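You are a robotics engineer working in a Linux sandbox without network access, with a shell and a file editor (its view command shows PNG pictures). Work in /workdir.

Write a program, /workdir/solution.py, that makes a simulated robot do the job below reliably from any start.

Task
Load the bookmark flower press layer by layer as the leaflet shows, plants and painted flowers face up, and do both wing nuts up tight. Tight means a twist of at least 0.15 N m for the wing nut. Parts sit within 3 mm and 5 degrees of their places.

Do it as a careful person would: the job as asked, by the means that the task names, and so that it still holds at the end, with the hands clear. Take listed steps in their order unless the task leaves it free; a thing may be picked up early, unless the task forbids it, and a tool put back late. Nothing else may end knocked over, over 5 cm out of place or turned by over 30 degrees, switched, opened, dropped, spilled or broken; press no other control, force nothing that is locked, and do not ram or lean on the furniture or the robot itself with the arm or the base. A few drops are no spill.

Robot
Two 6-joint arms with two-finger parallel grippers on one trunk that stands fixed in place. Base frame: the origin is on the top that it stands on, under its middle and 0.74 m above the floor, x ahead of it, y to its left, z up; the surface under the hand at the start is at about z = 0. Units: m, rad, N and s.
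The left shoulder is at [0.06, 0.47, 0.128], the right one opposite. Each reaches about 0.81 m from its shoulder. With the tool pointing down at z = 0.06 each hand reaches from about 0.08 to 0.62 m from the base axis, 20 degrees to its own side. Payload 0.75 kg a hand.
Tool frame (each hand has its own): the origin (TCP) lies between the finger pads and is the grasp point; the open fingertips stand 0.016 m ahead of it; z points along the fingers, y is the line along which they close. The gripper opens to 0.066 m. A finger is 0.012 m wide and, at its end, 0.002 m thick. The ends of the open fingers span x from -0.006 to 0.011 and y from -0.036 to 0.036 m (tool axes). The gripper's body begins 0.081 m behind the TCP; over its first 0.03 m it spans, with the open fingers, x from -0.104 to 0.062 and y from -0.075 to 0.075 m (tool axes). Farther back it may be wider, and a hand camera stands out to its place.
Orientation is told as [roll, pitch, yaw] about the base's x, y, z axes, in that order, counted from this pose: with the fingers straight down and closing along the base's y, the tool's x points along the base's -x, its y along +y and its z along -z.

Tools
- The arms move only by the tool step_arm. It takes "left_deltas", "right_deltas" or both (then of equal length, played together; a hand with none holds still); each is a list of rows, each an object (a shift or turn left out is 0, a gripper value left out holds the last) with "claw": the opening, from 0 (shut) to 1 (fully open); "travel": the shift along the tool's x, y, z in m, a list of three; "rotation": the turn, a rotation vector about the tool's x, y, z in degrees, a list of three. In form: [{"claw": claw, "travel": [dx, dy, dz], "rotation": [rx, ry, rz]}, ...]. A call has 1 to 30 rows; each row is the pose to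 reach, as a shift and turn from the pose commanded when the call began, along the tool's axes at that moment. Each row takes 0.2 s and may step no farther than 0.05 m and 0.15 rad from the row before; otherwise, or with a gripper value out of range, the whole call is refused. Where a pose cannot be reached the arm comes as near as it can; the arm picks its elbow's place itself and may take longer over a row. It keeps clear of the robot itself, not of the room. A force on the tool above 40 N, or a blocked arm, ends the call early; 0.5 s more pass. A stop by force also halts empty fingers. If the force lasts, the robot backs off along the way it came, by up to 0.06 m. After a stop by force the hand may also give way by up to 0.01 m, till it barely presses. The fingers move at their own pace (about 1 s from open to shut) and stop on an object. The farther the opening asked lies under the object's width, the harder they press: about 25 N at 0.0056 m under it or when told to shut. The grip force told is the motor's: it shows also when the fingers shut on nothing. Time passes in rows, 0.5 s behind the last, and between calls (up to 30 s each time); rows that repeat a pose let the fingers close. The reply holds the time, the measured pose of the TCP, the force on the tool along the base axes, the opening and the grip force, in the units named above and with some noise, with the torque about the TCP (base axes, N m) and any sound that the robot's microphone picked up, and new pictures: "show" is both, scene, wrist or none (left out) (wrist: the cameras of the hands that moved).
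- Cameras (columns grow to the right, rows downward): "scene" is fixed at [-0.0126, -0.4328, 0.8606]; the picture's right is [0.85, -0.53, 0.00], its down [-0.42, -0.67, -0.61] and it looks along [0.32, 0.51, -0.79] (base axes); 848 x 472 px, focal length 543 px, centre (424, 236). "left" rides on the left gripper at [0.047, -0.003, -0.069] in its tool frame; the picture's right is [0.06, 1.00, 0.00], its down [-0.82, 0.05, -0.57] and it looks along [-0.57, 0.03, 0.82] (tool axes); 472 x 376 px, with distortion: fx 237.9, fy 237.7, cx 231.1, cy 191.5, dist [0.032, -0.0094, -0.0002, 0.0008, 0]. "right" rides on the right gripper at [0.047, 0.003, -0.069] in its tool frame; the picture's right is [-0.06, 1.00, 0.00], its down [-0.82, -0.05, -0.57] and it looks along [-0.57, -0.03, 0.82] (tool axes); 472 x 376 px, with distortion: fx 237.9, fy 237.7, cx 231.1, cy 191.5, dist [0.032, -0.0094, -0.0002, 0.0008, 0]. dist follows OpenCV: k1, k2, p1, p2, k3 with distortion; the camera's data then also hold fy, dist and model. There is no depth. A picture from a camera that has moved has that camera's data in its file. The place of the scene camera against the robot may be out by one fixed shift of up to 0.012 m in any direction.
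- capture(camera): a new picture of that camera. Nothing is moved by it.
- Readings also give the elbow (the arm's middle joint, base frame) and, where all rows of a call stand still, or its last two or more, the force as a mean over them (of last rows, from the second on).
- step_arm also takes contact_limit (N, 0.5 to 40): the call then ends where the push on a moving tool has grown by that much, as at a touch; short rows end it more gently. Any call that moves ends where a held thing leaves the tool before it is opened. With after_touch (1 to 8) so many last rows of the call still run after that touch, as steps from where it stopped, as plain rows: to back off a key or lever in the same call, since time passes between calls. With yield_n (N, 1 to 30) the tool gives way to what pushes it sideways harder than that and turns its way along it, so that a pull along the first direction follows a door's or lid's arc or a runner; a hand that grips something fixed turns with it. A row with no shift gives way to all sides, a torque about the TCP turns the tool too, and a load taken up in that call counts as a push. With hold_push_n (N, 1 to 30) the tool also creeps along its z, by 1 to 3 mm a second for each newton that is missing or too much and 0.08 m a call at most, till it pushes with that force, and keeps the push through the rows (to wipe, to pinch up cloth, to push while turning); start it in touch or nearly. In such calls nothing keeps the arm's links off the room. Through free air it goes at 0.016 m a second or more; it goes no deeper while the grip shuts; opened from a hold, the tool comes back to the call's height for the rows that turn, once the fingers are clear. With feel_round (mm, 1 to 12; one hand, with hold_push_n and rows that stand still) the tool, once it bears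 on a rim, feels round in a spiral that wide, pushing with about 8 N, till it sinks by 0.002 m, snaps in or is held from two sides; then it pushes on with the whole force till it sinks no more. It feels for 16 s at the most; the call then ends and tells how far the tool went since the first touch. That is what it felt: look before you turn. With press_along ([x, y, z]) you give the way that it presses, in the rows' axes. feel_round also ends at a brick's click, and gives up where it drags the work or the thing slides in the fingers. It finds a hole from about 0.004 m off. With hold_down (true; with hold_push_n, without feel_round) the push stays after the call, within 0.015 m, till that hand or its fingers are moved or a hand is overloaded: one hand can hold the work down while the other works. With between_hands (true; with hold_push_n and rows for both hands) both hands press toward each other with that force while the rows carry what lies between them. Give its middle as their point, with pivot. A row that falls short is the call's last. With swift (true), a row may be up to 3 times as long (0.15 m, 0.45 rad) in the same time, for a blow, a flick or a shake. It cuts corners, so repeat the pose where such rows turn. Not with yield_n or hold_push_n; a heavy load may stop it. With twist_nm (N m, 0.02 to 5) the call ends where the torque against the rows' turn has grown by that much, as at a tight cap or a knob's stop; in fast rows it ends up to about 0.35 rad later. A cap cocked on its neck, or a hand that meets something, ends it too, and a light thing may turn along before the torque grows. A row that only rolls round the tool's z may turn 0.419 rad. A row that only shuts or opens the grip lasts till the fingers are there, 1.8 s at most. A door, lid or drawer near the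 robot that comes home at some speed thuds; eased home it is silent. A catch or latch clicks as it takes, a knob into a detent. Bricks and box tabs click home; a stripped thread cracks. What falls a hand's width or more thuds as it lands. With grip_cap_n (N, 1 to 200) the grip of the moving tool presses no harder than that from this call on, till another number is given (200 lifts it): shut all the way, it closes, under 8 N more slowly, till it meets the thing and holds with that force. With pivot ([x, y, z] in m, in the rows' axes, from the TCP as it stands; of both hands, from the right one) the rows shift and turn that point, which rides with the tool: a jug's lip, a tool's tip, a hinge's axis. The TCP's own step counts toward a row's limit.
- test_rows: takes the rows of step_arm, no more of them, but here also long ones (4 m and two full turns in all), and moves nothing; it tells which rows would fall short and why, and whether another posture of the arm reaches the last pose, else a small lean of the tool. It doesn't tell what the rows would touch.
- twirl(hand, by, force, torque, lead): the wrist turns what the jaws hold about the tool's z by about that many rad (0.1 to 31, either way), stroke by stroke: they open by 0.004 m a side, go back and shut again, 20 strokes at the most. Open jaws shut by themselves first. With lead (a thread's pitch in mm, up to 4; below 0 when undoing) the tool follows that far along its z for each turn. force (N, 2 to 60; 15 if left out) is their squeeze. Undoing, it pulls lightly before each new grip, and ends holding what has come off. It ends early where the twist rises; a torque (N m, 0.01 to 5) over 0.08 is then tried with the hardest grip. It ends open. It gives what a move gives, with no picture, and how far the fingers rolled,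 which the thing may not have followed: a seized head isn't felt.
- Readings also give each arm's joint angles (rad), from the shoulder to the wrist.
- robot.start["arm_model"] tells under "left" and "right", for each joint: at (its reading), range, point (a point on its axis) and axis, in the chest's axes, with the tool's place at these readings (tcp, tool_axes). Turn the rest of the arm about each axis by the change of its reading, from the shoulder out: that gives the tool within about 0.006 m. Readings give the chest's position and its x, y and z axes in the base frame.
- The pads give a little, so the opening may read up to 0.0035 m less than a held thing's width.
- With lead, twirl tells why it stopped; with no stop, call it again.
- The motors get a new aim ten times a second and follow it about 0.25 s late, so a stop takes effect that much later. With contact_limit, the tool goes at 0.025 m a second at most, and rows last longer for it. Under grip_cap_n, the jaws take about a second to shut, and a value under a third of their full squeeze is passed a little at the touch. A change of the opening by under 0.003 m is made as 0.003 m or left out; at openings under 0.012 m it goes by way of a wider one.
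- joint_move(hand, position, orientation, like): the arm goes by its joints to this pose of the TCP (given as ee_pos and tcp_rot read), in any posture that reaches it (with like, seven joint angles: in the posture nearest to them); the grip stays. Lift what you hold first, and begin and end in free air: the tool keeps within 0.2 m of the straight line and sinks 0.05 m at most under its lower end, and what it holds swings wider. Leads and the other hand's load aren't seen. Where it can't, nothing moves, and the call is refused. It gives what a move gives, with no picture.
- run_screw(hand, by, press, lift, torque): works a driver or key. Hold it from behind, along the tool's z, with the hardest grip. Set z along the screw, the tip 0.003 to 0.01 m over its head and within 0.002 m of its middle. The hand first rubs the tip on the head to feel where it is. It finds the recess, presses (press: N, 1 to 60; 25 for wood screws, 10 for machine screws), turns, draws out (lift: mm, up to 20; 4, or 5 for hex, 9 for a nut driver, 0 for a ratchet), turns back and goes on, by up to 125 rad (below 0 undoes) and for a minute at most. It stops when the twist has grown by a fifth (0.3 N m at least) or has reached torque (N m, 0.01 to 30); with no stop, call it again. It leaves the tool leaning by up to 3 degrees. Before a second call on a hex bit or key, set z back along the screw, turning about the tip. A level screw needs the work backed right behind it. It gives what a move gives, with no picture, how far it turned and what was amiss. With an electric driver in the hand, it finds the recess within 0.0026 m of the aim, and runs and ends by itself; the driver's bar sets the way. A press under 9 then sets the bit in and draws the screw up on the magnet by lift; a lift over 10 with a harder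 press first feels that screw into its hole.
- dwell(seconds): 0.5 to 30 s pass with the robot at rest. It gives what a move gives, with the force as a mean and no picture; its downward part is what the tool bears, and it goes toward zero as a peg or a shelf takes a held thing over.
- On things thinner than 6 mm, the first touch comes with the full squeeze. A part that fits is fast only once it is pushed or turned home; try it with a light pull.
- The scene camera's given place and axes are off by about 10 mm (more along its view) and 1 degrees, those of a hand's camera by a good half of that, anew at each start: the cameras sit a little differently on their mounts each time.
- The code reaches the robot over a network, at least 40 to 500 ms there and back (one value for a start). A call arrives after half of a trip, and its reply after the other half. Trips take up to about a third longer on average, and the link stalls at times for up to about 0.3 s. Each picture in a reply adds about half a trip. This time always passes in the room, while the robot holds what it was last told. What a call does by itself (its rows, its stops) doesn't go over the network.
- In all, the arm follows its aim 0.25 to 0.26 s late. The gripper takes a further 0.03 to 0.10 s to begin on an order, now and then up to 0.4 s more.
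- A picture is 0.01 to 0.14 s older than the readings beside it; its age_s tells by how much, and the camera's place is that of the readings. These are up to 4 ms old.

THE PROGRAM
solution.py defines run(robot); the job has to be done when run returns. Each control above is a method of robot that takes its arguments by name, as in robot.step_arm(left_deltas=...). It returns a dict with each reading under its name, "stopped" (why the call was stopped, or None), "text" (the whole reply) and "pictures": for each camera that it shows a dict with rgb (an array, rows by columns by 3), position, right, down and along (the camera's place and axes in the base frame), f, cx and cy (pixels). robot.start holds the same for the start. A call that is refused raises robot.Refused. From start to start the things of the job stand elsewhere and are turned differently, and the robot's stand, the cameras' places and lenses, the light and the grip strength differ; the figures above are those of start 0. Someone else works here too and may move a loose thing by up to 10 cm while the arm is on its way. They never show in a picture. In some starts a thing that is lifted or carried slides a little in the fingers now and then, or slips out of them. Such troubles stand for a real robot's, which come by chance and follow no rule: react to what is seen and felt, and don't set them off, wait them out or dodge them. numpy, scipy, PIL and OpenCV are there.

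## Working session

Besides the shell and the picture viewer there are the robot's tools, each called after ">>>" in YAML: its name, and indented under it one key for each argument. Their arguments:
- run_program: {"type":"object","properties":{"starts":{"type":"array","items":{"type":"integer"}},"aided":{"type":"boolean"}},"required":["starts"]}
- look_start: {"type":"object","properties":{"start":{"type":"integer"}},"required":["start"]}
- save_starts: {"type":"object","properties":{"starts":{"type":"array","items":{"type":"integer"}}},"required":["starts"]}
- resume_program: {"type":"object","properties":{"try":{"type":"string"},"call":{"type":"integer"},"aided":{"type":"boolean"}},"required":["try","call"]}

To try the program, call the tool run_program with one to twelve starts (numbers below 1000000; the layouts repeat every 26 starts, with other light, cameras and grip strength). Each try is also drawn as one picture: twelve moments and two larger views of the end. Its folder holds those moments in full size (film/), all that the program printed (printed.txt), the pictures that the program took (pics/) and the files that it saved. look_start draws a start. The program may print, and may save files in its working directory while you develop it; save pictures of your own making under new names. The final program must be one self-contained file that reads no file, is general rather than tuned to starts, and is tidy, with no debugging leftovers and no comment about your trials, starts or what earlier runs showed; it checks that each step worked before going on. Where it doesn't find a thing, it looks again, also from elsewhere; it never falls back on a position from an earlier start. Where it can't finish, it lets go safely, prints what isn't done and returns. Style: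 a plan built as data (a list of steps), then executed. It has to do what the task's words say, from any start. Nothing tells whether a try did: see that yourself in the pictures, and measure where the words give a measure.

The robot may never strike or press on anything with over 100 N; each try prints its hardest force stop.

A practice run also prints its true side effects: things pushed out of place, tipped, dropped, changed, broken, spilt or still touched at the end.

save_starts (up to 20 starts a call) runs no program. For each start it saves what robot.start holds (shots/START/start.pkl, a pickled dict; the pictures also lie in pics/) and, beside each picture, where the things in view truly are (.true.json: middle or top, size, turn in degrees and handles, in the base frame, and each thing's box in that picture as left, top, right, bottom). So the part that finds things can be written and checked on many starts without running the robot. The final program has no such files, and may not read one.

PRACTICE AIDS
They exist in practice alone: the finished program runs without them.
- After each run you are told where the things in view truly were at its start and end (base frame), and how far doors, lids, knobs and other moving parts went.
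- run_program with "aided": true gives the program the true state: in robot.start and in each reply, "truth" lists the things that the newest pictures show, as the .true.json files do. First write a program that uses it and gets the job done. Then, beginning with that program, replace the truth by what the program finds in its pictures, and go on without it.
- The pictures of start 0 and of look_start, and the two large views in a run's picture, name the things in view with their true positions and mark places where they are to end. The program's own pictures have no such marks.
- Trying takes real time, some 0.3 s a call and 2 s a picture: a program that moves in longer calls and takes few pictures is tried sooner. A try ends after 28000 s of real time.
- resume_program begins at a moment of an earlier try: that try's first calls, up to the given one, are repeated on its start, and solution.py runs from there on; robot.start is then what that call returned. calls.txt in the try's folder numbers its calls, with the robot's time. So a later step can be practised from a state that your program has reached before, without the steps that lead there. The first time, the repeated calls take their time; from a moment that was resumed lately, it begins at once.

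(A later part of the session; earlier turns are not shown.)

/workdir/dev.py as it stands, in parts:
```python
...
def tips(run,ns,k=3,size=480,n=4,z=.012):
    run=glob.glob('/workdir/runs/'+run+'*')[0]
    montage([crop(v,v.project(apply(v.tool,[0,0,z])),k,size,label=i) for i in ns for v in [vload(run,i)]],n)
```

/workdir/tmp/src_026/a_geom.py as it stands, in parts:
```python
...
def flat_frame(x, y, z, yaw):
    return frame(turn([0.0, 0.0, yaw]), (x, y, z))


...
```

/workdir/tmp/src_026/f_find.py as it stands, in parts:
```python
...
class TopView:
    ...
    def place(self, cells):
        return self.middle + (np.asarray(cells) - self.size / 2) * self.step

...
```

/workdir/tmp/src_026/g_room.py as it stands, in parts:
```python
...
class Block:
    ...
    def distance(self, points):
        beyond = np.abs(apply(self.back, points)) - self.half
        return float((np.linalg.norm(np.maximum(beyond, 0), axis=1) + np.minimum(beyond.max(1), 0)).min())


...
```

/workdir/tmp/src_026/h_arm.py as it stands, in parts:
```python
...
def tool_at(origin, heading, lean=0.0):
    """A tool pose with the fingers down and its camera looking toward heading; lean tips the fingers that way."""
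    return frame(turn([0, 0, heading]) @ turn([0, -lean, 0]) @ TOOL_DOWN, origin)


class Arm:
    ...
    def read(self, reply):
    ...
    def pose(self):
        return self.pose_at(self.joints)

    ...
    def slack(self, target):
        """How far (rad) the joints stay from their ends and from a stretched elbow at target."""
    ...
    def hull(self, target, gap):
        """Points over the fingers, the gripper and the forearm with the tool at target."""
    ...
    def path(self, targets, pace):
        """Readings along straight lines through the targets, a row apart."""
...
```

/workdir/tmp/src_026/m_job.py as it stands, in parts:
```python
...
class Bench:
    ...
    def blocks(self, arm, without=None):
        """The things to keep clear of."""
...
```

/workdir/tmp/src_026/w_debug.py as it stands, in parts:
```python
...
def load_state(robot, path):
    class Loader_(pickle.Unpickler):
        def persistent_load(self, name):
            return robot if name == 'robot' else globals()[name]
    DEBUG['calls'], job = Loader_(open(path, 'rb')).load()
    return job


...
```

View /workdir/tmp/a.png

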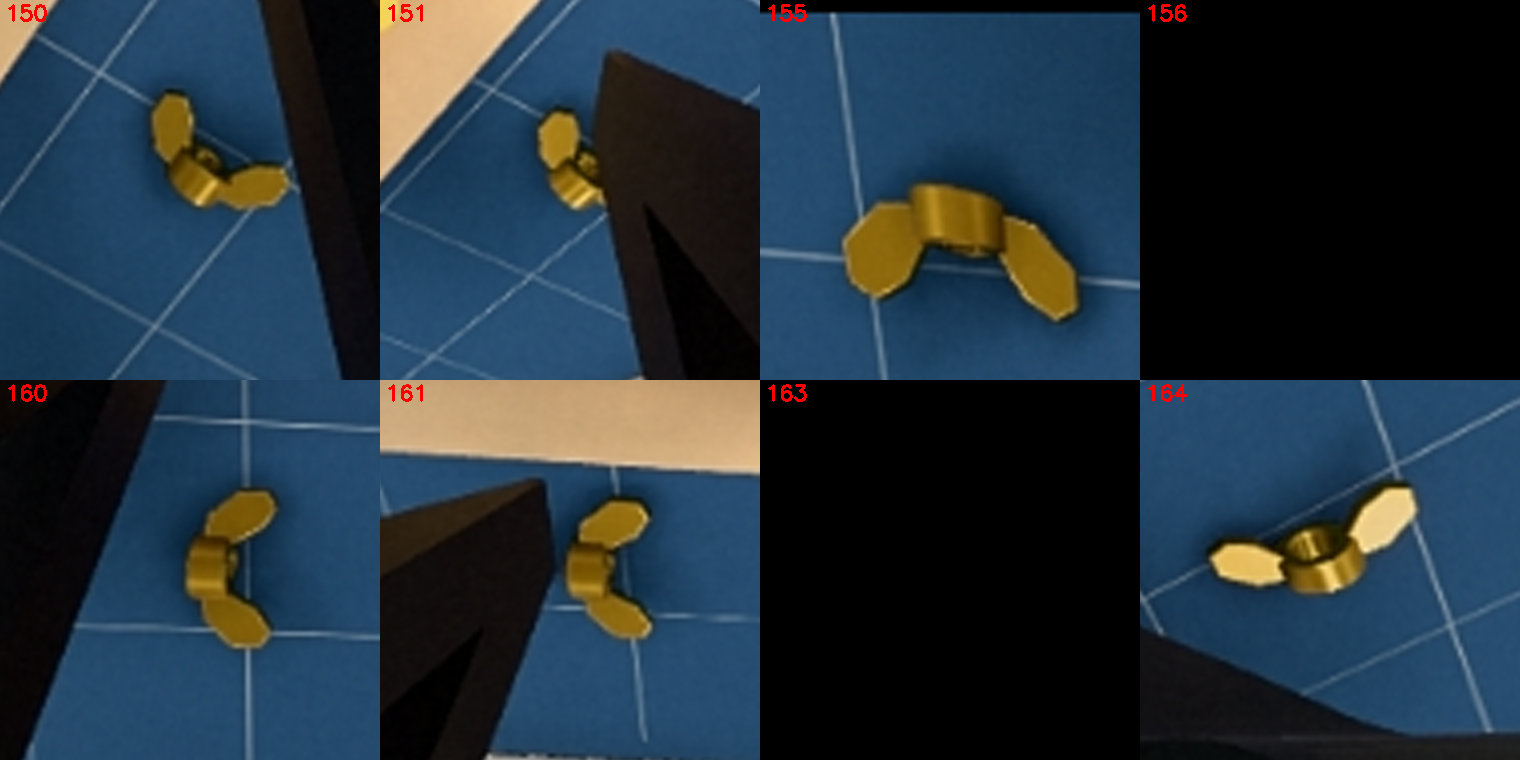

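```bash
cd /workdir && cat > tmp/t_a.py <<'E'
import sys; sys.path.insert(0,'/workdir')
import dev
exec(open('/workdir/src/z_main.py').read(), dev.__dict__)
from dev import *
job=dev.load_state(None,'/workdir/runs/027_start126/state_10.pkl')
print([(p.kind,np.round(p.pose[:3,3]*1e3)) for p in job.parts], job.nuts.keys())
for arm in job.arms: print(arm.hand, arm.place[:3,3], arm.chain.limits)
mid=np.array([0.081,-0.06,0.015])
job.parts=[]
for arm in job.arms:
  for h in job.HEADINGS:
    over=flat_frame(*mid,h)
    out=[]
    for lean in (-0.3,0.0,0.25,0.5):
        t=over@tool_at((0.015,0,0.05),0.0,lean)
        pts=arm.hull(t,0.045)
        out.append('%5.2f %5.1f'%(arm.slack(t),1e3*min(b.distance(pts) for b in job.blocks(arm))))
    print(arm.hand,'%4.0f'%np.degrees(h),' | '.join(out))
E
python tmp/t_a.py
```

```text
[('wing nut', array([ 85., -59.,  15.]))] dict_keys([-1])
left [-0.3724 -0.0839  0.0011] [[-3.0543  3.0543]
 [-1.8151  1.2217]
 [ 0.0349  3.1067]
 [-3.0543  3.0543]
 [-1.8326  2.1991]
 [-3.0543  3.0543]]
right [-0.3802 -0.0852 -0.0014] [[-3.0543  3.0543]
 [-1.8151  1.2217]
 [ 0.0349  3.1067]
 [-3.0543  3.0543]
 [-1.8326  2.1991]
 [-3.0543  3.0543]]
left    0 -1.00 -28.7 | -1.00   7.6 |  0.32  26.9 |  0.45   5.3
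left   30 -1.00 -21.1 | -1.00  12.1 |  0.07  27.1 |  0.23   6.3
left   60  0.31  24.0 | -0.01  36.0 | -1.00  33.0 | -1.00  24.7
left   90  0.49  29.5 |  0.17  30.2 | -1.00  28.0 | -1.00  26.2
left  120  0.14  22.0 |  0.09  22.7 | -1.00  25.1 | -1.00  25.9
left  150  0.36  14.7 |  0.23  25.3 | -1.00  28.1 | -1.00  27.8
left  180  0.45  31.0 |  0.14  39.5 | -1.00  39.8 | -1.00  34.9
left  210  0.18  24.3 | -1.00  27.4 | -1.00  28.5 | -1.00  28.1
left  240 -1.00  13.6 | -1.00  20.7 |  0.18  25.1 |  0.31  25.8
left  270 -1.00  27.9 | -1.00  30.0 |  0.34  29.0 |  0.49  26.9
left  300 -1.00  24.0 | -1.00  34.7 |  0.39  28.9 |  0.50  24.0
left  330 -1.00 -21.1 | -1.00  12.1 |  0.38  34.7 |  0.54  26.5
right    0 -1.00 -28.7 | -1.00   7.6 | -1.00  26.9 |  0.12   5.3
right   30 -1.00 -21.1 | -1.00  12.1 | -1.00  27.1 |  0.37   6.3
right   60 -1.00  24.0 | -1.00  36.0 | -1.00  33.0 |  0.40  24.7
right   90 -1.00  29.5 | -1.00  30.2 | -1.00  28.0 |  0.29  26.2
right  120 -1.00  22.0 | -1.00  22.7 | -1.00  25.1 | -1.00  25.9
right  150 -1.00  14.7 | -1.00  25.3 | -1.00  28.1 | -1.00  27.8
right  180 -1.00  31.0 | -1.00  39.5 | -1.00  39.8 | -1.00  34.9
right  210  0.35  24.3 | -1.00  27.4 | -1.00  28.5 | -1.00  28.1
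right  240  0.09  13.6 | -1.00  20.7 | -1.00  25.1 | -1.00  25.8
right  270  0.22  27.9 | -1.00  30.0 | -1.00  29.0 | -1.00  26.9
right  300 -1.00  24.0 | -1.00  34.7 | -1.00  28.9 | -1.00  24.0
right  330 -1.00 -21.1 | -1.00  12.1 | -1.00  34.7 | -1.00  26.5
```

```bash
cd /workdir && cat downstat.py; python downstat.py 021 024 027 | cut -c1-200
```

```text
import sys,re,glob,math
rows=[]
for d in sorted(sum((glob.glob('/workdir/runs/'+a+'_start*') for a in sys.argv[1:]),[])):
    try: L=open(d+'/trace.txt').read().split('\n')
    except: continue
    pend=None;lean=None;before=None
    for l in L:
        t=re.sub(r' +',' ',l).replace('[ ','[')
        g=lambda k:[float(x) for x in re.search(k+r' \[(.*?)\]',t).group(1).split()]
        if ' take nut ' in t: lean=t.split('lean ')[1].split()[0]
        if ' set down ' in t:
            spot=eval(re.search(r'\(.*?\)',t).group(0)); tilt=t.split('] ')[-1].split()[0]
            pend=(d.split('/')[-1],spot,g('axis'),g('wings'),tilt,lean,before)
        elif 'TROUBLE' in t: pend=None
        elif re.match(r'c\d+ t\d+ nut \[',t):
            p=g('nut'); before=g('axis')[2]
            if pend and math.hypot(p[0]-pend[1][0]*1e3,p[1]-pend[1][1]*1e3)<30: rows.append(pend+(before,))
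            pend=None
from collections import Counter
c=Counter()
for r in rows:
    kind={'None':'pinch','0':'up'}.get(r[4],'side')
    a=r[2]
    key=(kind,'from %.1f'%(round(r[6]*2)/2+0),'tilt %d'%(5*round(math.degrees(math.atan2(math.hypot(a[0],a[1]),a[2]))/5)) if kind!='pinch' else '', 'take lean '+r[5] if kind=='side' and r[6]<-.3 else '','-> %.1f'%(round(r[7]*2)/2+0))
    c[key]+=1
for k in sorted(c): print(*k,':',c[k])Traceback (most recent call last):
  File "/workdir/downstat.py", line 13, in <module>
    pend=(d.split('/')[-1],spot,g('axis'),g('wings'),tilt,lean,before)
                                ~^^^^^^^^
  File "/workdir/downstat.py", line 9, in <lambda>
    g=lambda k:[float(x) for x in re.search(k+r' \[(.*?)\]',t).group(1).split()]
                                  ^^^^^^^^^^^^^^^^^^^^^^^^^^^^^^^^^^
AttributeError: 'NoneType' object has no attribute 'group'
```

```bash
cd /workdir && grep -n "dipped\|started\|TROUBLE" runs/02[1-7]*/trace.txt | cut -c6-190 | head -150
```

```text
021_start1/trace.txt:344:c275 t0 dipped [ 1.9  0.6 -1.8] [-4.8 -2.5] [-4.5 -5.5  5.2]
021_start1/trace.txt:347:c276 t483 started [ 1.8  0.3 -4. ] [ -1.8 -16. ] [ 3.   3.5 10. ] 0.015954126744127443
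021_start1/trace.txt:458:c369 t688 TROUBLE there is no free spot for the wing nut
021_start1/trace.txt:523:c407 t812 TROUBLE the left arm stopped: stopped in row 7 (left hand): the held thing left the tool; the commanded pose is now the measured one
021_start1/trace.txt:630:c487 t0 dipped [ 0.431 -0.631 -0.868] [ 2.8 -3.8] [-2.3  5.1  5. ]
021_start1/trace.txt:633:c488 t1022 started [ 0.9 -0.5 -2.4] [7.  4.1] [-0.3  0.9  6.5] 0.04779425941211048
021_start10/trace.txt:50:c43 t75 TROUBLE the right arm stopped: stopped in row 6 (right hand): the held thing left the tool; the commanded pose is now the measured one
021_start10/trace.txt:287:c240 t387 TROUBLE the right arm stopped: stopped in row 5 (right hand): the held thing left the tool; the commanded pose is now the measured one
021_start10/trace.txt:330:c266 t434 TROUBLE the right arm stopped: stopped in row 2 (right hand): the held thing left the tool; the commanded pose is now the measured one
021_start10/trace.txt:365:c288 t472 TROUBLE the fingers did not close on the part
021_start10/trace.txt:425:c316 t564 TROUBLE no washer is to be seen
021_start10/trace.txt:458:c330 t596 TROUBLE the fingers did not close on the part
021_start10/trace.txt:491:c348 t634 TROUBLE the fingers did not close on the part
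021_start10/trace.txt:524:c364 t674 TROUBLE the fingers did not close on the part
021_start10/trace.txt:557:c384 t715 TROUBLE the fingers did not close on the part
021_start10/trace.txt:590:c400 t750 TROUBLE the fingers did not close on the part
021_start10/trace.txt:623:c415 t790 TROUBLE the fingers did not close on the part
021_start12/trace.txt:361:c289 t0 dipped [-0.8  0.  -1.8] [61.4 14.4] [-6.1 -7.8  1.9]
021_start12/trace.txt:372:c296 t0 dipped [-0.2  0.3 -1.9] [ 3.7 -2.8] [-2.7 -3.9  1.8]
021_start12/trace.txt:375:c297 t564 started [ 0.2 -0.2 -2.6] [-24.7  -1. ] [-3.8 -3.5  1.7] 0.041404733302003456
021_start12/trace.txt:490:c388 t795 TROUBLE the part in the fingers is not to be made out
021_start12/trace.txt:572:c453 t0 dipped [ 0.9  0.2 -0.9] [16.  -8.2] [-10.9  13.4   2.9]
021_start12/trace.txt:575:c454 t967 started [ 2.3 -0.2 -1.8] [12.4 13.5] [-4.   5.1  2.1] 0.0581879254598079
021_start14/trace.txt:378:c306 t0 dipped [-1.4 -0.3 -1.4] [22.6  9.9] [2.  4.5 4.4]
021_start14/trace.txt:381:c307 t693 started [-1.8 -0.9 -3.9] [ 16.7 -12.6] [-3.  -4.4 -0.8] 0.013504974125975443
021_start14/trace.txt:482:c421 t960 TROUBLE the fingers do not get down round the part
021_start14/trace.txt:515:c440 t1017 TROUBLE the fingers do not get down round the part
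021_start14/trace.txt:620:c512 t0 dipped [-0.5 -0.1 -1.5] [17.9  0. ] [-3.7  3.4  3.4]
021_start14/trace.txt:623:c513 t1254 started [ 0.8  0.9 -2.5] [  0.8 -16.3] [-2.5  2.1 -0.1] 0.06328904471168714
021_start15/trace.txt:201:c154 t248 TROUBLE the press is not where it was
021_start15/trace.txt:371:c289 t0 dipped [-1.  -0.1 -2.1] [18.4  5.3] [-1.2 -2.2  4.5]
021_start15/trace.txt:374:c290 t503 started [-1.7 -0.9 -4.3] [ 8.3 -7.3] [-0.1 -1.   3.9] 0.03440380134317822
021_start15/trace.txt:531:c432 t821 TROUBLE the left arm stopped: stopped in row 2 (left hand): the held thing left the tool; the commanded pose is now the measured one
021_start15/trace.txt:576:c462 t0 dipped [-0.1 -0.3 -1.7] [ 3.3 -0.3] [ 0.3 -0.6  6.9]
021_start15/trace.txt:579:c463 t885 started [ 0.2 -0.1 -2.1] [ 2.3 -2.4] [-1.8  4.1  2. ] 0.04192781384445547
021_start15/trace.txt:684:c567 t1090 TROUBLE the right arm stopped: stopped in row 2 (right hand): the held thing left the tool; the commanded pose is now the measured one
021_start17/trace.txt:332:c242 t0 dipped [ 0.5  0.4 -1.4] [ 4.  -2.1] [-1.1 -2.4  2.4]
021_start17/trace.txt:335:c243 t460 started [-0.1 -0.1 -3.4] [ 4.6 -8.8] [-6.8 -9.6 -0.7] 0.05604080687141591
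021_start17/trace.txt:443:c323 t661 TROUBLE the wing nut is not to be made out
021_start17/trace.txt:666:c495 t1164 TROUBLE the wing nut does not come to stand upright
021_start17/trace.txt:711:c517 t0 dipped [ 0.7  0.1 -1.9] [-3.  -2.7] [-8.8 12.4 -1.5]
021_start17/trace.txt:714:c518 t1224 started [ 1.   0.7 -2.8] [-2.1 -8.2] [-3.1  4.8  1.3] 0.022390231052517626
021_start2/trace.txt:342:c279 t0 dipped [ 0.6 -0.4 -1.8] [-1.9  0. ] [ 0.5 -0.5  4.3]
021_start2/trace.txt:345:c280 t558 started [ 0.  -0.6 -2.5] [ 20.6 -10.8] [-1.8 -1.9  2.2] -0.012374707368473332
021_start2/trace.txt:515:c427 t0 dipped [-0.8 -0.2 -1.3] [10.8 -2.8] [-4.   5.8  4.1]
021_start2/trace.txt:518:c428 t944 started [-0.5  0.7 -2. ] [15.5 -0.8] [-1.4  1.5  4.8] 0.023286853160751672
021_start20/trace.txt:347:c311 t580 TROUBLE the right arm stopped: stopped in row 1 (right hand): the held thing left the tool; the commanded pose is now the measured one
021_start20/trace.txt:392:c346 t0 dipped [-1.  -0.4 -0.5] [-49.9 -37.7] [3.3 3.8 5. ]
021_start20/trace.txt:403:c357 t0 dipped [-0.004  0.489 -0.723] [60.7 29.8] [ -9.  -11.3   4.2]
021_start20/trace.txt:414:c367 t0 dipped [-0.817 -0.199 -0.761] [81.6 49.1] [-3.5 -4.1  4.6]
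021_start20/trace.txt:425:c375 t0 dipped [ 0.7 -0.  -1.6] [ 6.  -0.9] [1.7 1.4 5.7]
021_start20/trace.txt:428:c376 t705 started [ 1.1  0.2 -1.8] [-41.5  13.8] [-2.5 -3.6  0. ] 0.09800037664608027
021_start20/trace.txt:574:c503 t0 dipped [ 0.4 -1.  -1.1] [ 1.5 -6.6] [-4.2  3.9  3.9]
021_start20/trace.txt:577:c504 t1029 started [ 1.8  0.1 -2.8] [  1.3 -18.1] [ 2.2 -2.1  5.7] 0.06574550116623384
021_start21/trace.txt:300:c263 t0 dipped [ 0.1  0.6 -1.7] [ 4.6 -5.9] [-1.4 -2.3  2.3]
021_start21/trace.txt:303:c264 t439 started [-0.  -0.1 -3.6] [  9.3 -14.4] [-6.1 -7.3 -0.9] 0.07533907980404274
021_start21/trace.txt:411:c365 t0 dipped [ 0.5 -0.6 -1.4] [ 2.4 -1.2] [-3.4  4.6  5.2]
021_start21/trace.txt:414:c366 t668 started [ 0.7 -0.5 -2.2] [ 3.8 -6.5] [-4.3  6.1  2.9] 0.014371972722122192
021_start24/trace.txt:110:c94 t153 TROUBLE the right arm stopped: stopped in row 6 (right hand): the held thing left the tool; the commanded pose is now the measured one
021_start24/trace.txt:192:c161 t273 TROUBLE the press is not where it was
021_start24/trace.txt:228:c179 t329 TROUBLE the left arm stopped: stopped in row 4 (left hand): the held thing left the tool; the commanded pose is now the measured one
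021_start24/trace.txt:267:c197 t382 TROUBLE the press is not where it was
021_start24/trace.txt:495:c390 t0 dipped [ 0.   0.6 -2.2] [1.6 4.6] [-7.6 -9.2  0.2]
021_start24/trace.txt:498:c391 t721 started [ 1.1  0.1 -3.7] [ 9.1 -4.1] [-2.1 -3.9  1.5] 0.10427819228828188
021_start24/trace.txt:595:c470 t903 TROUBLE the left arm stopped: stopped in row 4 (left hand): the held thing left the tool; the commanded pose is now the measured one
021_start24/trace.txt:651:c496 t990 TROUBLE there is no free spot for the wing nut
021_start24/trace.txt:810:c611 t0 dipped [ 0.3  1.1 -2.2] [ 8.  -8.8] [-4.6  8.4  0.7]
021_start24/trace.txt:813:c612 t1295 started [ 0.9  0.7 -2.5] [ 8.7 -8.6] [ 1.8 -1.4  2.3] 0.048098064166042995
021_start3/trace.txt:339:c298 t0 dipped [ 0.4 -0.2 -1.8] [10.4 -4.8] [-4.3 -5.3  1.3]
021_start3/trace.txt:342:c299 t634 started [-0.7 -0.6 -3.4] [ 11.3 -18.3] [2.1 3.6 5.6] 0.057644672134411774
021_start3/trace.txt:485:c422 t0 dipped [ 0.3  0.3 -1.7] [9.1 5.6] [-6.8  9.   0.1]
021_start3/trace.txt:488:c423 t977 started [ 1.1  0.2 -2.4] [6.2 9. ] [ 1.  -0.7  4.2] 0.053780887670790714
021_start4/trace.txt:301:c240 t423 TROUBLE the right arm stopped: stopped in row 3 (right hand): the held thing left the tool; the commanded pose is now the measured one
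021_start4/trace.txt:405:c316 t0 dipped [ 0.5 -0.1 -1.6] [ 2.5 -9.4] [1.4 0.6 9.5]
021_start4/trace.txt:408:c317 t626 started [ 0.2 -0.5 -3.6] [ 14.7 -23.1] [-8.7 -9.9  1.6] 0.009088067647316522
021_start4/trace.txt:506:c402 t820 TROUBLE the left arm stopped: stopped in row 3 (left hand): the held thing left the tool; the commanded pose is now the measured one
021_start4/trace.txt:607:c480 t0 dipped [-0.3  0.3 -1.8] [ 8.3 -3.3] [-2.8  2.5  5.1]
021_start4/trace.txt:610:c481 t1025 started [-0.4  0.4 -2.5] [ 2.1 -9.3] [ 2.5 -4.8  6.6] 0.0670112380585502
022_start13/trace.txt:19:c18 t0 TROUBLE test drop
022_start13/trace.txt:82:c51 t0 TROUBLE test drop
022_start13/trace.txt:121:c70 t158 TROUBLE the fingers do not get down round the part
022_start13/trace.txt:194:c117 t0 TROUBLE test drop
022_start13/trace.txt:245:c138 t354 TROUBLE the washer is not where it was seen
022_start13/trace.txt:296:c158 t444 TROUBLE the washer is not where it was seen
022_start13/trace.txt:319:c164 t464 TROUBLE the washer lies where no hand can take it
022_start13/trace.txt:370:c184 t552 TROUBLE the washer is not where it was seen
022_start13/trace.txt:421:c204 t641 TROUBLE the washer is not where it was seen
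022_start13/trace.txt:472:c224 t730 TROUBLE the washer is not where it was seen
022_start13/trace.txt:523:c244 t819 TROUBLE the washer is not where it was seen
022_start13/trace.txt:574:c264 t908 TROUBLE the washer is not where it was seen
022_start13/trace.txt:625:c284 t998 TROUBLE the washer is not where it was seen
022_start3/trace.txt:33:c28 t0 TROUBLE test drop
022_start3/trace.txt:97:c66 t0 TROUBLE test drop
022_start3/trace.txt:207:c137 t394 TROUBLE the washer is not where it was seen
022_start3/trace.txt:287:c193 t608 TROUBLE the washer is not where it was seen
022_start3/trace.txt:367:c250 t832 TROUBLE the washer is not where it was seen
022_start3/trace.txt:447:c308 t1058 TROUBLE the washer is not where it was seen
022_start3/trace.txt:527:c364 t1280 TROUBLE the washer is not where it was seen
022_start3/trace.txt:607:c422 t1505 TROUBLE the washer is not where it was seen
022_start3/trace.txt:687:c479 t1730 TROUBLE the washer is not where it was seen
022_start3/trace.txt:767:c537 t1956 TROUBLE the washer is not where it was seen
022_start3/trace.txt:847:c594 t2180 TROUBLE the washer is not where it was seen
022_start3/trace.txt:927:c651 t2406 TROUBLE the washer is not where it was seen
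022_start5/trace.txt:19:c14 t0 TROUBLE test drop
022_start5/trace.txt:81:c65 t0 TROUBLE test drop
022_start5/trace.txt:163:c116 t267 TROUBLE the washer lies where no hand can take it
022_start5/trace.txt:195:c129 t304 TROUBLE the washer lies where no hand can take it
022_start5/trace.txt:227:c142 t346 TROUBLE the washer lies where no hand can take it
022_start5/trace.txt:273:c169 t441 TROUBLE the washer lies where no hand can take it
022_start5/trace.txt:319:c192 t526 TROUBLE the washer lies where no hand can take it
022_start5/trace.txt:351:c203 t561 TROUBLE the washer lies where no hand can take it
022_start5/trace.txt:415:c242 t717 TROUBLE the washer lies where no hand can take it
022_start5/trace.txt:495:c293 t928 TROUBLE the washer is not where it was seen
022_start5/trace.txt:541:c318 t1019 TROUBLE the washer lies where no hand can take it
022_start5/trace.txt:599:c351 t1149 TROUBLE the washer lies where no hand can take it
022_start9/trace.txt:23:c20 t0 TROUBLE test drop
022_start9/trace.txt:87:c65 t0 TROUBLE test drop
022_start9/trace.txt:160:c109 t0 TROUBLE test drop
022_start9/trace.txt:211:c128 t275 TROUBLE the washer is not where it was seen
022_start9/trace.txt:262:c146 t354 TROUBLE the washer is not where it was seen
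022_start9/trace.txt:298:c163 t398 TROUBLE the fingers do not get down round the part
022_start9/trace.txt:349:c182 t478 TROUBLE the washer is not where it was seen
022_start9/trace.txt:400:c200 t555 TROUBLE the washer is not where it was seen
022_start9/trace.txt:451:c218 t633 TROUBLE the washer is not where it was seen
022_start9/trace.txt:507:c246 t724 TROUBLE the fingers do not get down round the part
022_start9/trace.txt:558:c265 t802 TROUBLE the washer is not where it was seen
022_start9/trace.txt:590:c280 t837 TROUBLE the fingers do not get down round the part
023_start13/trace.txt:15:c17 t40 TROUBLE the fingers do not get down round the part
023_start13/trace.txt:78:c69 t0 TROUBLE test drop
023_start13/trace.txt:151:c117 t0 TROUBLE test drop
023_start3/trace.txt:65:c47 t0 TROUBLE test drop
023_start3/trace.txt:141:c96 t0 TROUBLE test drop
023_start5/trace.txt:50:c43 t0 TROUBLE test drop
023_start5/trace.txt:123:c89 t0 TROUBLE test drop
023_start9/trace.txt:54:c41 t0 TROUBLE test drop
023_start9/trace.txt:98:c64 t141 TROUBLE the right arm stopped: stopped in row 5 (right hand): the held thing left the tool; the commanded pose is now the measured one
023_start9/trace.txt:182:c120 t0 TROUBLE test drop
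024_start26/trace.txt:355:c277 t0 dipped [-0.9 -0.3 -1.1] [74.1 40.8] [-6.  -7.9  1.3]
024_start26/trace.txt:366:c288 t0 dipped [-1.1 -0.7 -1.7] [86.9 47.7] [-6.1 -7.6 -0.4]
024_start26/trace.txt:367:c289 t651 TROUBLE the wing nut has tipped in the fingers
024_start26/trace.txt:412:c312 t0 dipped [ 0.3  0.6 -2.4] [ 28.9 -24.6] [ -7.3 -11.1   0.8]
024_start26/trace.txt:415:c313 t730 started [-0.1  0.4 -2.9] [38.6 -7.4] [ -7.6 -10.4  -0.8] 0.031681603281091555
024_start26/trace.txt:543:c426 t0 dipped [-0.7  0.9 -1.6] [ 15.5 -35.9] [-4.6  6.8 -0.4]
024_start26/trace.txt:546:c427 t1053 started [-0.8  0.1 -2.9] [ 4.8 -5.7] [-5.   5.4 -1.6] 0.007786384796880416
024_start31/trace.txt:374:c271 t0 dipped [-0.2 -0.1 -2.4] [1.7 6.5] [-5.8 -5.9  1.1]
024_start31/trace.txt:377:c272 t642 started [ 0.2 -0.6 -4. ] [ 4.2 -9. ] [-6.2 -8.2 -2.2] 0.06830862375005278
024_start31/trace.txt:501:c374 t0 dipped [ 1.2 -0.3 -1.4] [-14.   -7.4] [-4.   6.   5.5]
024_start31/trace.txt:504:c375 t925 started [ 1.7 -0.4 -2.4] [ -3.5 -21.4] [ 1.6 -0.3  6.7] 0.02181444818255826
024_start32/trace.txt:93:c92 t175 TROUBLE the blotter does not lie in its place
024_start32/trace.txt:385:c334 t0 dipped [-0.8 -0.2 -1.3] [70.3 32.6] [-5.4 -7.7  1.7]
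```

```bash
cd /workdir && python downstat.py 024 027 | cut -c1-200; grep -n "dipped\|started\|TROUBLE" runs/02[47]*/trace.txt | cut -c6-150 | sed 's/trace.txt//' | awk '/dipped/{split($0,a,"] \\["); split(a[2],b," "); if (sqrt(b[1]*b[1]+b[2]*b[2])>35) print}' ; sed -n '/dipped/,+30p' runs/027_start125/trace.txt | cut -c1-190 | head -60
```

```text
pinch from -0.5   -> -1.0 : 1
pinch from -1.0   -> 1.0 : 1
pinch from 0.0   -> -0.5 : 2
pinch from 0.0   -> 0.0 : 3
pinch from 1.0   -> 1.0 : 1
side from -0.5 tilt 90 take lean -15 -> -0.5 : 2
side from -0.5 tilt 90 take lean -15 -> 0.0 : 4
side from -0.5 tilt 90 take lean -30 -> -0.5 : 4
side from -0.5 tilt 90 take lean -30 -> 0.0 : 5
side from -0.5 tilt 90 take lean -38 -> 0.0 : 1
side from -0.5 tilt 90 take lean 0 -> -0.5 : 2
side from -0.5 tilt 90 take lean 15 -> -0.5 : 3
side from -0.5 tilt 90 take lean 30 -> -0.5 : 7
side from -0.5 tilt 90 take lean 30 -> 0.0 : 1
side from 0.0 tilt 90  -> -0.5 : 9
side from 0.0 tilt 90  -> 0.0 : 6
up from 0.0 tilt 10  -> -0.5 : 1
up from 0.0 tilt 10  -> 1.0 : 20
up from 0.0 tilt 15  -> 1.0 : 2
up from 0.0 tilt 5  -> 1.0 : 12
024_start26/:355:c277 t0 dipped [-0.9 -0.3 -1.1] [74.1 40.8] [-6.  -7.9  1.3]
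024_start26/:366:c288 t0 dipped [-1.1 -0.7 -1.7] [86.9 47.7] [-6.1 -7.6 -0.4]
024_start26/:412:c312 t0 dipped [ 0.3  0.6 -2.4] [ 28.9 -24.6] [ -7.3 -11.1   0.8]
024_start26/:543:c426 t0 dipped [-0.7  0.9 -1.6] [ 15.5 -35.9] [-4.6  6.8 -0.4]
024_start32/:385:c334 t0 dipped [-0.8 -0.2 -1.3] [70.3 32.6] [-5.4 -7.7  1.7]
024_start32/:396:c346 t0 dipped [-1.  -0.6 -1.5] [66.8 31.1] [-5.9 -7.6 -0.2]
024_start37/:660:c457 t0 dipped [-0.325 -0.887 -0.449] [-1.6 61.5] [-3.8  4.6  3.4]
024_start39/:346:c286 t0 dipped [ 0.   0.1 -1.1] [66.9 31.1] [-3.1 -3.7  3.5]
024_start42/:355:c276 t0 dipped [ 1.2  0.9 -1.2] [-36.  -62.2] [-3.1 -3.8  2.4]
024_start48/:395:c326 t0 dipped [ 0.5 -0.9 -1.2] [ 0.1 35.7] [-11.5 -18.3  -1.6]
027_start109/:437:c371 t0 dipped [ 0.7  0.3 -1.1] [  7.3 -58.6] [-1.   2.7  7.4]
027_start109/:448:c381 t0 dipped [ 0.5  0.6 -1.8] [  7.3 -48. ] [-0.5  0.3  4.8]
027_start110/:295:c261 t0 dipped [-0.7 -0.8 -1.7] [50.  38.3] [-7.5 -9.6  0.4]
027_start111/:454:c383 t0 dipped [ 0.3  0.7 -1.2] [ 10.8 -55.5] [-7.4 12.4  0.1]
027_start112/:316:c291 t0 dipped [ 1.   0.4 -0.8] [-65.1  -9.9] [-1.1 -1.7  5.8]
027_start112/:327:c300 t0 dipped [-0.9 -0.3 -1.1] [69.8 24.3] [ -9.2 -11.2   1.4]
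027_start112/:338:c313 t0 dipped [ 0.1  1.2 -1.2] [78.8 20.7] [-1.2 -1.9  6. ]
027_start112/:349:c323 t0 dipped [-0.6 -0.2 -1.4] [62.2 18.6] [-1.2 -0.1  5.8]
027_start112/:417:c388 t0 dipped [-0.5  0.4 -1.4] [58.6 21.9] [1.2 0.8 7.7]
027_start115/:559:c500 t0 dipped [-0.2  1.  -1.7] [ 24.7 -60.2] [-8.7 11.8 -0.7]
027_start117/:599:c521 t0 dipped [-0.2  1.  -1. ] [ 15.7 -59.6] [-2.   1.7  3.3]
027_start117/:610:c535 t0 dipped [ 0.7    0.05  -0.587] [ -7.6 -46.7] [ 0.  -1.1  4.3]
027_start125/:411:c356 t0 dipped [ 1.8 -2.4 -1.9] [-58.7  -9.5] [-3.2  4.8  6.9]
027_start125/:428:c379 t0 dipped [-0.2  0.5  1.8] [ 14.6 -36.2] [-1.8  2.   1.1]
c231 t0 dipped [-0.3  0.4 -1.5] [-9.1  0.3] [-1.4 -0.6  3.5]
c232 t380 v86 look right n 1446 surprise [-0.4 -0.2  0.3  1.9 -1.9 -0.2] odd 5 tool [-15.6 -83.3  85. ]
c232 t380 held [-0.6  0.1  0.3 -4.7 -8.  -0.9] 0.99
c232 t380 started [-0.1  0.  -3.3] [ 10.3 -20.5] [0.4 1.7 2. ] 0.03743317600478266
c234 t386 v87 look left n 1132 surprise [-0.1 -0.2  0.  -0.6  0.5 -2.2] odd 1 tool [-17.1  80.3  95.1]
c234 t386 press [-16.3  -1. ] 0.96 [-16.1  -0.1] 89.57 0.98 ['0.98', '0.98', '0.96']
c235 t388 settle 1 worst 0.39
c237 t390 settle 1 worst 0.61
c238 t392 gripped 0.0576 off [ 0.7  0.1  1.1  7.8 -6.3  4.5]
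c240 t0 v88 look right n 1551 surprise [-0.2  0.3 -0.  -1.   0.8 -1.5] odd 7 tool [-15.8 -83.2  86.4]
c241 t396 v89 look right n 1587 surprise [ 0.2 -0.3 -0.  -0.3  1.3  0.8] odd 1 tool [-15.9 -82.9  85.9]
c241 t396 on bolt [-16.3 -83.4  65.3] off [ 0.491 -0.247  0.648] -0 ['0.94']
c241 t396 settle 0 worst 0.59
c242 t402 stroke 3.15 of 3.16 turned 8.3 True twist 0.06 gap 31.9 [ 1.  -0.9 -0.8]
c243 t0 v90 look right n 1470 surprise [-0.127  0.241  0.012  0.164 -0.855  0.281] odd 0 tool [-14.7 -83.8  85.1]
c244 t405 v91 look right n 1603 surprise [ 0.096 -0.361  0.177 -0.612  0.771 -0.731] odd 1 tool [-15.1 -83.4  85.5]
c244 t405 on bolt [-14.9 -83.4  64.9] off [1.4 0.  0.1] 0 ['0.93']
c244 t405 settle 0 worst 0.58
c245 t413 stroke 3.15 of 3.16 turned 11.5 True twist 0.01 gap 31.9 [3.3 3.6 0. ]
c246 t0 v92 look right n 1424 surprise [-0.3  0.3 -0.   0.8 -1.1 -0.4] odd 1 tool [-15.8 -83.   85.4]
c247 t417 v93 look right n 1614 surprise [-0.  -0.2  0.  -1.1  0.8  0.4] odd 1 tool [-16.2 -83.4  85.5]
c247 t417 on bolt [-16.2 -83.6  64.4] off [-1.3 -0.2 -0. ] 0 ['0.95']
c247 t417 settle 0 worst 0.60
c248 t420 stroke 3.13 of 3.14 turned 14.6 True twist 0.05 gap 31.9 [6.1 6.9 1.4]
c249 t0 v94 look right n 1462 surprise [ 0.223  0.469  0.207 -0.168 -0.324  0.089] odd 3 tool [-15.5 -83.7  85.3]
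c250 t423 v95 look right n 1619 surprise [ 0.1 -0.3  0.  -0.9  1.2  0.3] odd 1 tool [-15.9 -83.6  85.4]
c250 t423 on bolt [-15.7 -83.5  63.9] off [0.504 0.042 0.002] -0 ['0.94']
c250 t423 settle 0 worst 0.59
c251 t427 stroke 3.14 of 3.15 turned 17.8 True twist 0.07 gap 31.9 [3.  1.8 0.8]
c252 t0 v96 look right n 1485 surprise [ 0.   0.2  0.1  2.8 -0.7 -1. ] odd 3 tool [-15.5 -83.2  85.3]
c253 t431 v97 look right n 1622 surprise [ 0.  -0.4 -0.2 -1.9  0.9  0.1] odd 1 tool [-16.  -83.6  85.5]
c356 t0 dipped [ 1.8 -2.4 -1.9] [-58.7  -9.5] [-3.2  4.8  6.9]
c358 t642 v134 look left n 1673 surprise [ 0.2  0.1  0.  -1.7 -0.6  0.7] odd 3 tool [-14.1  80.7 131. ]
c358 t642 held [  -2.3   -0.1   -0.3    9.2 -191.3  -24. ] 0.93
c358 t642 press [-13.6   1.9] 0.49 [-13.6   1.9] 88.37 0.00 ['0.00', '0.00']
c359 t644 v135 look left n 2000 surprise [-0.1  0.1 -0.2  1.1  1.2  0. ] odd 1 tool [-7.8 90.2 96.5]
c359 t644 held [ -1.1  -0.4   1.8   5.2  -4.  -15.1] 0.89
c364 t649 settle 5 worst 0.88
c365 t0 v136 look left n 2032 surprise [ 0.069 -0.09   0.072  0.741 -0.047 -0.763] odd 2 tool [ -9.4  87.3 100.7]
c365 t0 held [ -0.7  -0.1   0.5   0.4 -28.1  -9.2] 0.85
c372 t656 settle 7 worst 0.96
c373 t0 v137 look left n 1864 surprise [-0.   0.1 -0.2 -1.2  0.6 -0.1] odd 3 tool [-10.3  86.9 102.8]
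c373 t0 held [ -1.2   0.1   0.9  -4.2 -50.3  -7. ] 0.91
c374 t658 settle 1 worst 0.45
c375 t0 v138 look left n 1856 surprise [ 0.   0.2  0.1 -0.7  0.3  1.1] odd 2 tool [-10.   87.9 102. ]
c375 t0 held [  1.7   0.3  -4.1  -0.5 -66.1  -9.4] 0.89
c379 t0 v139 look left n 1860 surprise [ 0.028 -0.1    0.298  0.708 -0.073 -0.857] odd 3 tool [-10.4  88.8  98.9]
c379 t0 held [-1.  -0.3  2.4 -2.2 30.5 -9.8] 0.91
c379 t0 dipped [-0.2  0.5  1.8] [ 14.6 -36.2] [-1.8  2.   1.1]
c380 t664 TROUBLE the wing nut has tipped in the fingers 
c381 t667 NOTE step_arm stopped in row 8 (left hand): the held thing left the tool; the commanded pose is now the measured one ['stopped in row 8 (left hand): the held thing left the tool; t
c381 t667 TROUBLE the left arm stopped: stopped in row 8 (left hand): the held thing left the tool; the commanded pose is now the measured one 
c386 t678 v140 look left n 2501 surprise [ 0.1  0.4 -0.1  1.1  0.1  1. ] odd 1 tool [-13.6  47.  138. ]
c386 t678 press [-29.5  -3.1] 1.00 [-29.4  -3.3] 96.17 0.31 ['0.25', '0.31']
c386 t678 noted [('wing nut', [-40.0, 80.0, 63.0]), ('wing nut', [-39.0, -22.0, 58.0]), ('wing nut', [-43.0, 12.0, 59.0])]
c387 t684 v141 look left n 1654 surprise [-0.2 -0.4 -0.1 -0.3 -0.1  0.9] odd 1 tool [-38.   79.7 108.7]
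c388 t687 v142 look left n 1910 surprise [ 0.104  0.192  0.045  0.027 -0.782 -0.115] odd 0 tool [-37.7  79.6 108.6]
c388 t687 on bolt [-39.3  80.   66.3] off [-0.741  0.606  0.133] 2 ['0.95']
c392 t695 v143 look right n 1115 surprise [-0.2  0.3  0.  -1.7 -0.5 -1. ] odd 2 tool [-20.9 -84.1  94.9]
c392 t695 press [-29.5  -2.9] 0.95 [-29.5  -3.2] 96.22 0.63 ['0.60', '0.60', '0.63']
```

```bash
cd /workdir && sed -n 398,412p runs/027_start125/trace.txt | cut -c1-190; grep "^c35[0-9] " runs/027_start125/joints.txt | cut -c1-230; python - <<'E'
from dev import *
tips('027_start125',[131,132,133,134,135,137,139,141],k=3,size=380,n=4)
E
```

```text
c345 t618 gripped 0.0319 off [-0.3 -0.4 -0.3  1.2  6.9 -0.6]
c346 t620 v129 look left n 854 surprise [ 0.06  -0.039 -0.069 -0.558  0.438  0.712] odd 1 tool [-171.7   31.8   45.7]
c346 t620 held [-1.7  0.  -0.2 -8.5 -9.3 15.7] 0.99
c348 t630 v130 look left n 1738 surprise [-0.1 -0.5  0.2  0.3 -1.  -0.3] odd 1 tool [-14.8  80.4 124.8]
c348 t630 held [-0.1  0.1  4.  13.2 -3.2 -8.7] 0.97
c348 t630 press [-16.8  -1.2] 1.00 [-17.1  -0.8] 89.11 1.00 ['1.00', '1.00', '1.00']
c349 t632 v131 look left n 1818 surprise [ 0.115  0.099  0.142 -0.874 -0.327  0.305] odd 1 tool [-15.6  81.8  99.5]
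c349 t632 held [-0.2 -0.   0.3  3.7 -1.1 -1.5] 1.00
c351 t634 settle 2 worst 0.69
c352 t0 v132 look left n 1808 surprise [-0.3 -0.1 -0.3  0.5  1.3 -0.5] odd 4 tool [-15.6  79.9  99. ]
c352 t0 held [-0.1 -0.   0.2  0.2  1.4 -0.9] 1.00
c356 t0 v133 look left n 1791 surprise [-0.1 -0.   0.2  0.8 -0.7 -1.1] odd 3 tool [-14.1  79.5  93.9]
c356 t0 held [  1.5  -0.3   0.7  57.3   1.9 -86.4] 0.93
c356 t0 dipped [ 1.8 -2.4 -1.9] [-58.7  -9.5] [-3.2  4.8  6.9]
c358 t642 v134 look left n 1673 surprise [ 0.2  0.1  0.  -1.7 -0.6  0.7] odd 3 tool [-14.1  80.7 131. ]
c350 l n2 daim    6.3    4.1  -10.5   -0.8   -1.3    4.1 | dq    0.8    5.1   -7.0   -2.5    4.2    3.8 | lag    4.3   -7.6  -14.6    1.9   -4.0   -0.1 | sag    0.7  -19.1  -10.7   -0.5    0.2    3.8 | gap 31.9 F [-5.3  8.5 -0.9]
c351 l n2 daim    1.1  -11.7   -3.4   -2.5    4.2   -3.6 | dq    1.1    0.3   -1.7    2.2   -2.5   -4.1 | lag    4.3  -19.6  -16.3   -2.7    2.7    0.5 | sag    0.7  -19.2  -10.3   -0.5    0.2    3.8 | gap 31.9 F [-0.7  2.2 -2.1]
c353 l n5 daim   -3.4   24.3    5.6    2.2   -2.5    3.5 | dq    0.2    4.1    2.9   -0.3   -4.6    0.7 | lag    0.7    0.6  -13.5   -0.2    4.9    3.3 | sag    0.9  -19.2  -10.6   -0.5    0.2    4.0 | gap 31.9 F [-2.2  3.6  3. ]
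c354 l n5 daim    0.2    3.4    2.9   -0.3   -4.6    0.7 | dq   -1.1    6.2   -3.8   -0.2   -0.0    1.0 | lag    1.9   -2.1   -6.8   -0.3    0.2    3.0 | sag    0.9  -16.1  -10.6   -0.5    0.2    4.0 | gap 31.7 F [-5.3  8.   3.4]
c355 l n5 daim   -1.1    5.0   -3.8   -0.2   -0.0    1.0 | dq   -1.0    1.7   -1.1    0.0   -0.6   -0.9 | lag    1.9    1.3   -9.5   -0.5    0.8    4.9 | sag    0.9  -15.3  -10.6   -0.5    0.2    4.0 | gap 31.7 F [-3.2  4.8  6.9]
c357 l n4 daim   -1.0  -36.4  -33.3    0.0   37.4   -0.9 | dq    1.9   -0.1  -18.9    0.0   29.9    6.4 | lag   -1.0  -35.0  -23.9   -0.5    8.2   -2.4 | sag    0.9  -15.3  -10.6   -0.5    0.2    4.0 | gap 31.7 F [ 0.6 -0.6 -8.7]
c358 l n3 daim  -26.3    2.0  -88.8   54.4  112.9  -32.4 | dq  -23.9   -1.2 -102.9   53.4  120.1  -35.8 | lag   -3.4  -31.9   -9.8    0.5    1.0    1.0 | sag    0.9  -15.3  -13.9   -0.5    2.2    4.0 | gap 31.7 F [-3.4  3.2 -7.6]
c359 l n6 daim  -59.0 -107.4  299.3  121.5 -334.0 -102.1 | dq  -62.2 -103.0  297.8  110.4 -335.0  -96.0 | lag   -0.2  -36.3   -8.3   11.6    2.0   -5.1 | sag    0.4  -15.3  -10.3   -0.9    0.5    4.4 | gap 31.7 F [ 11.3 -14.   -1.
```

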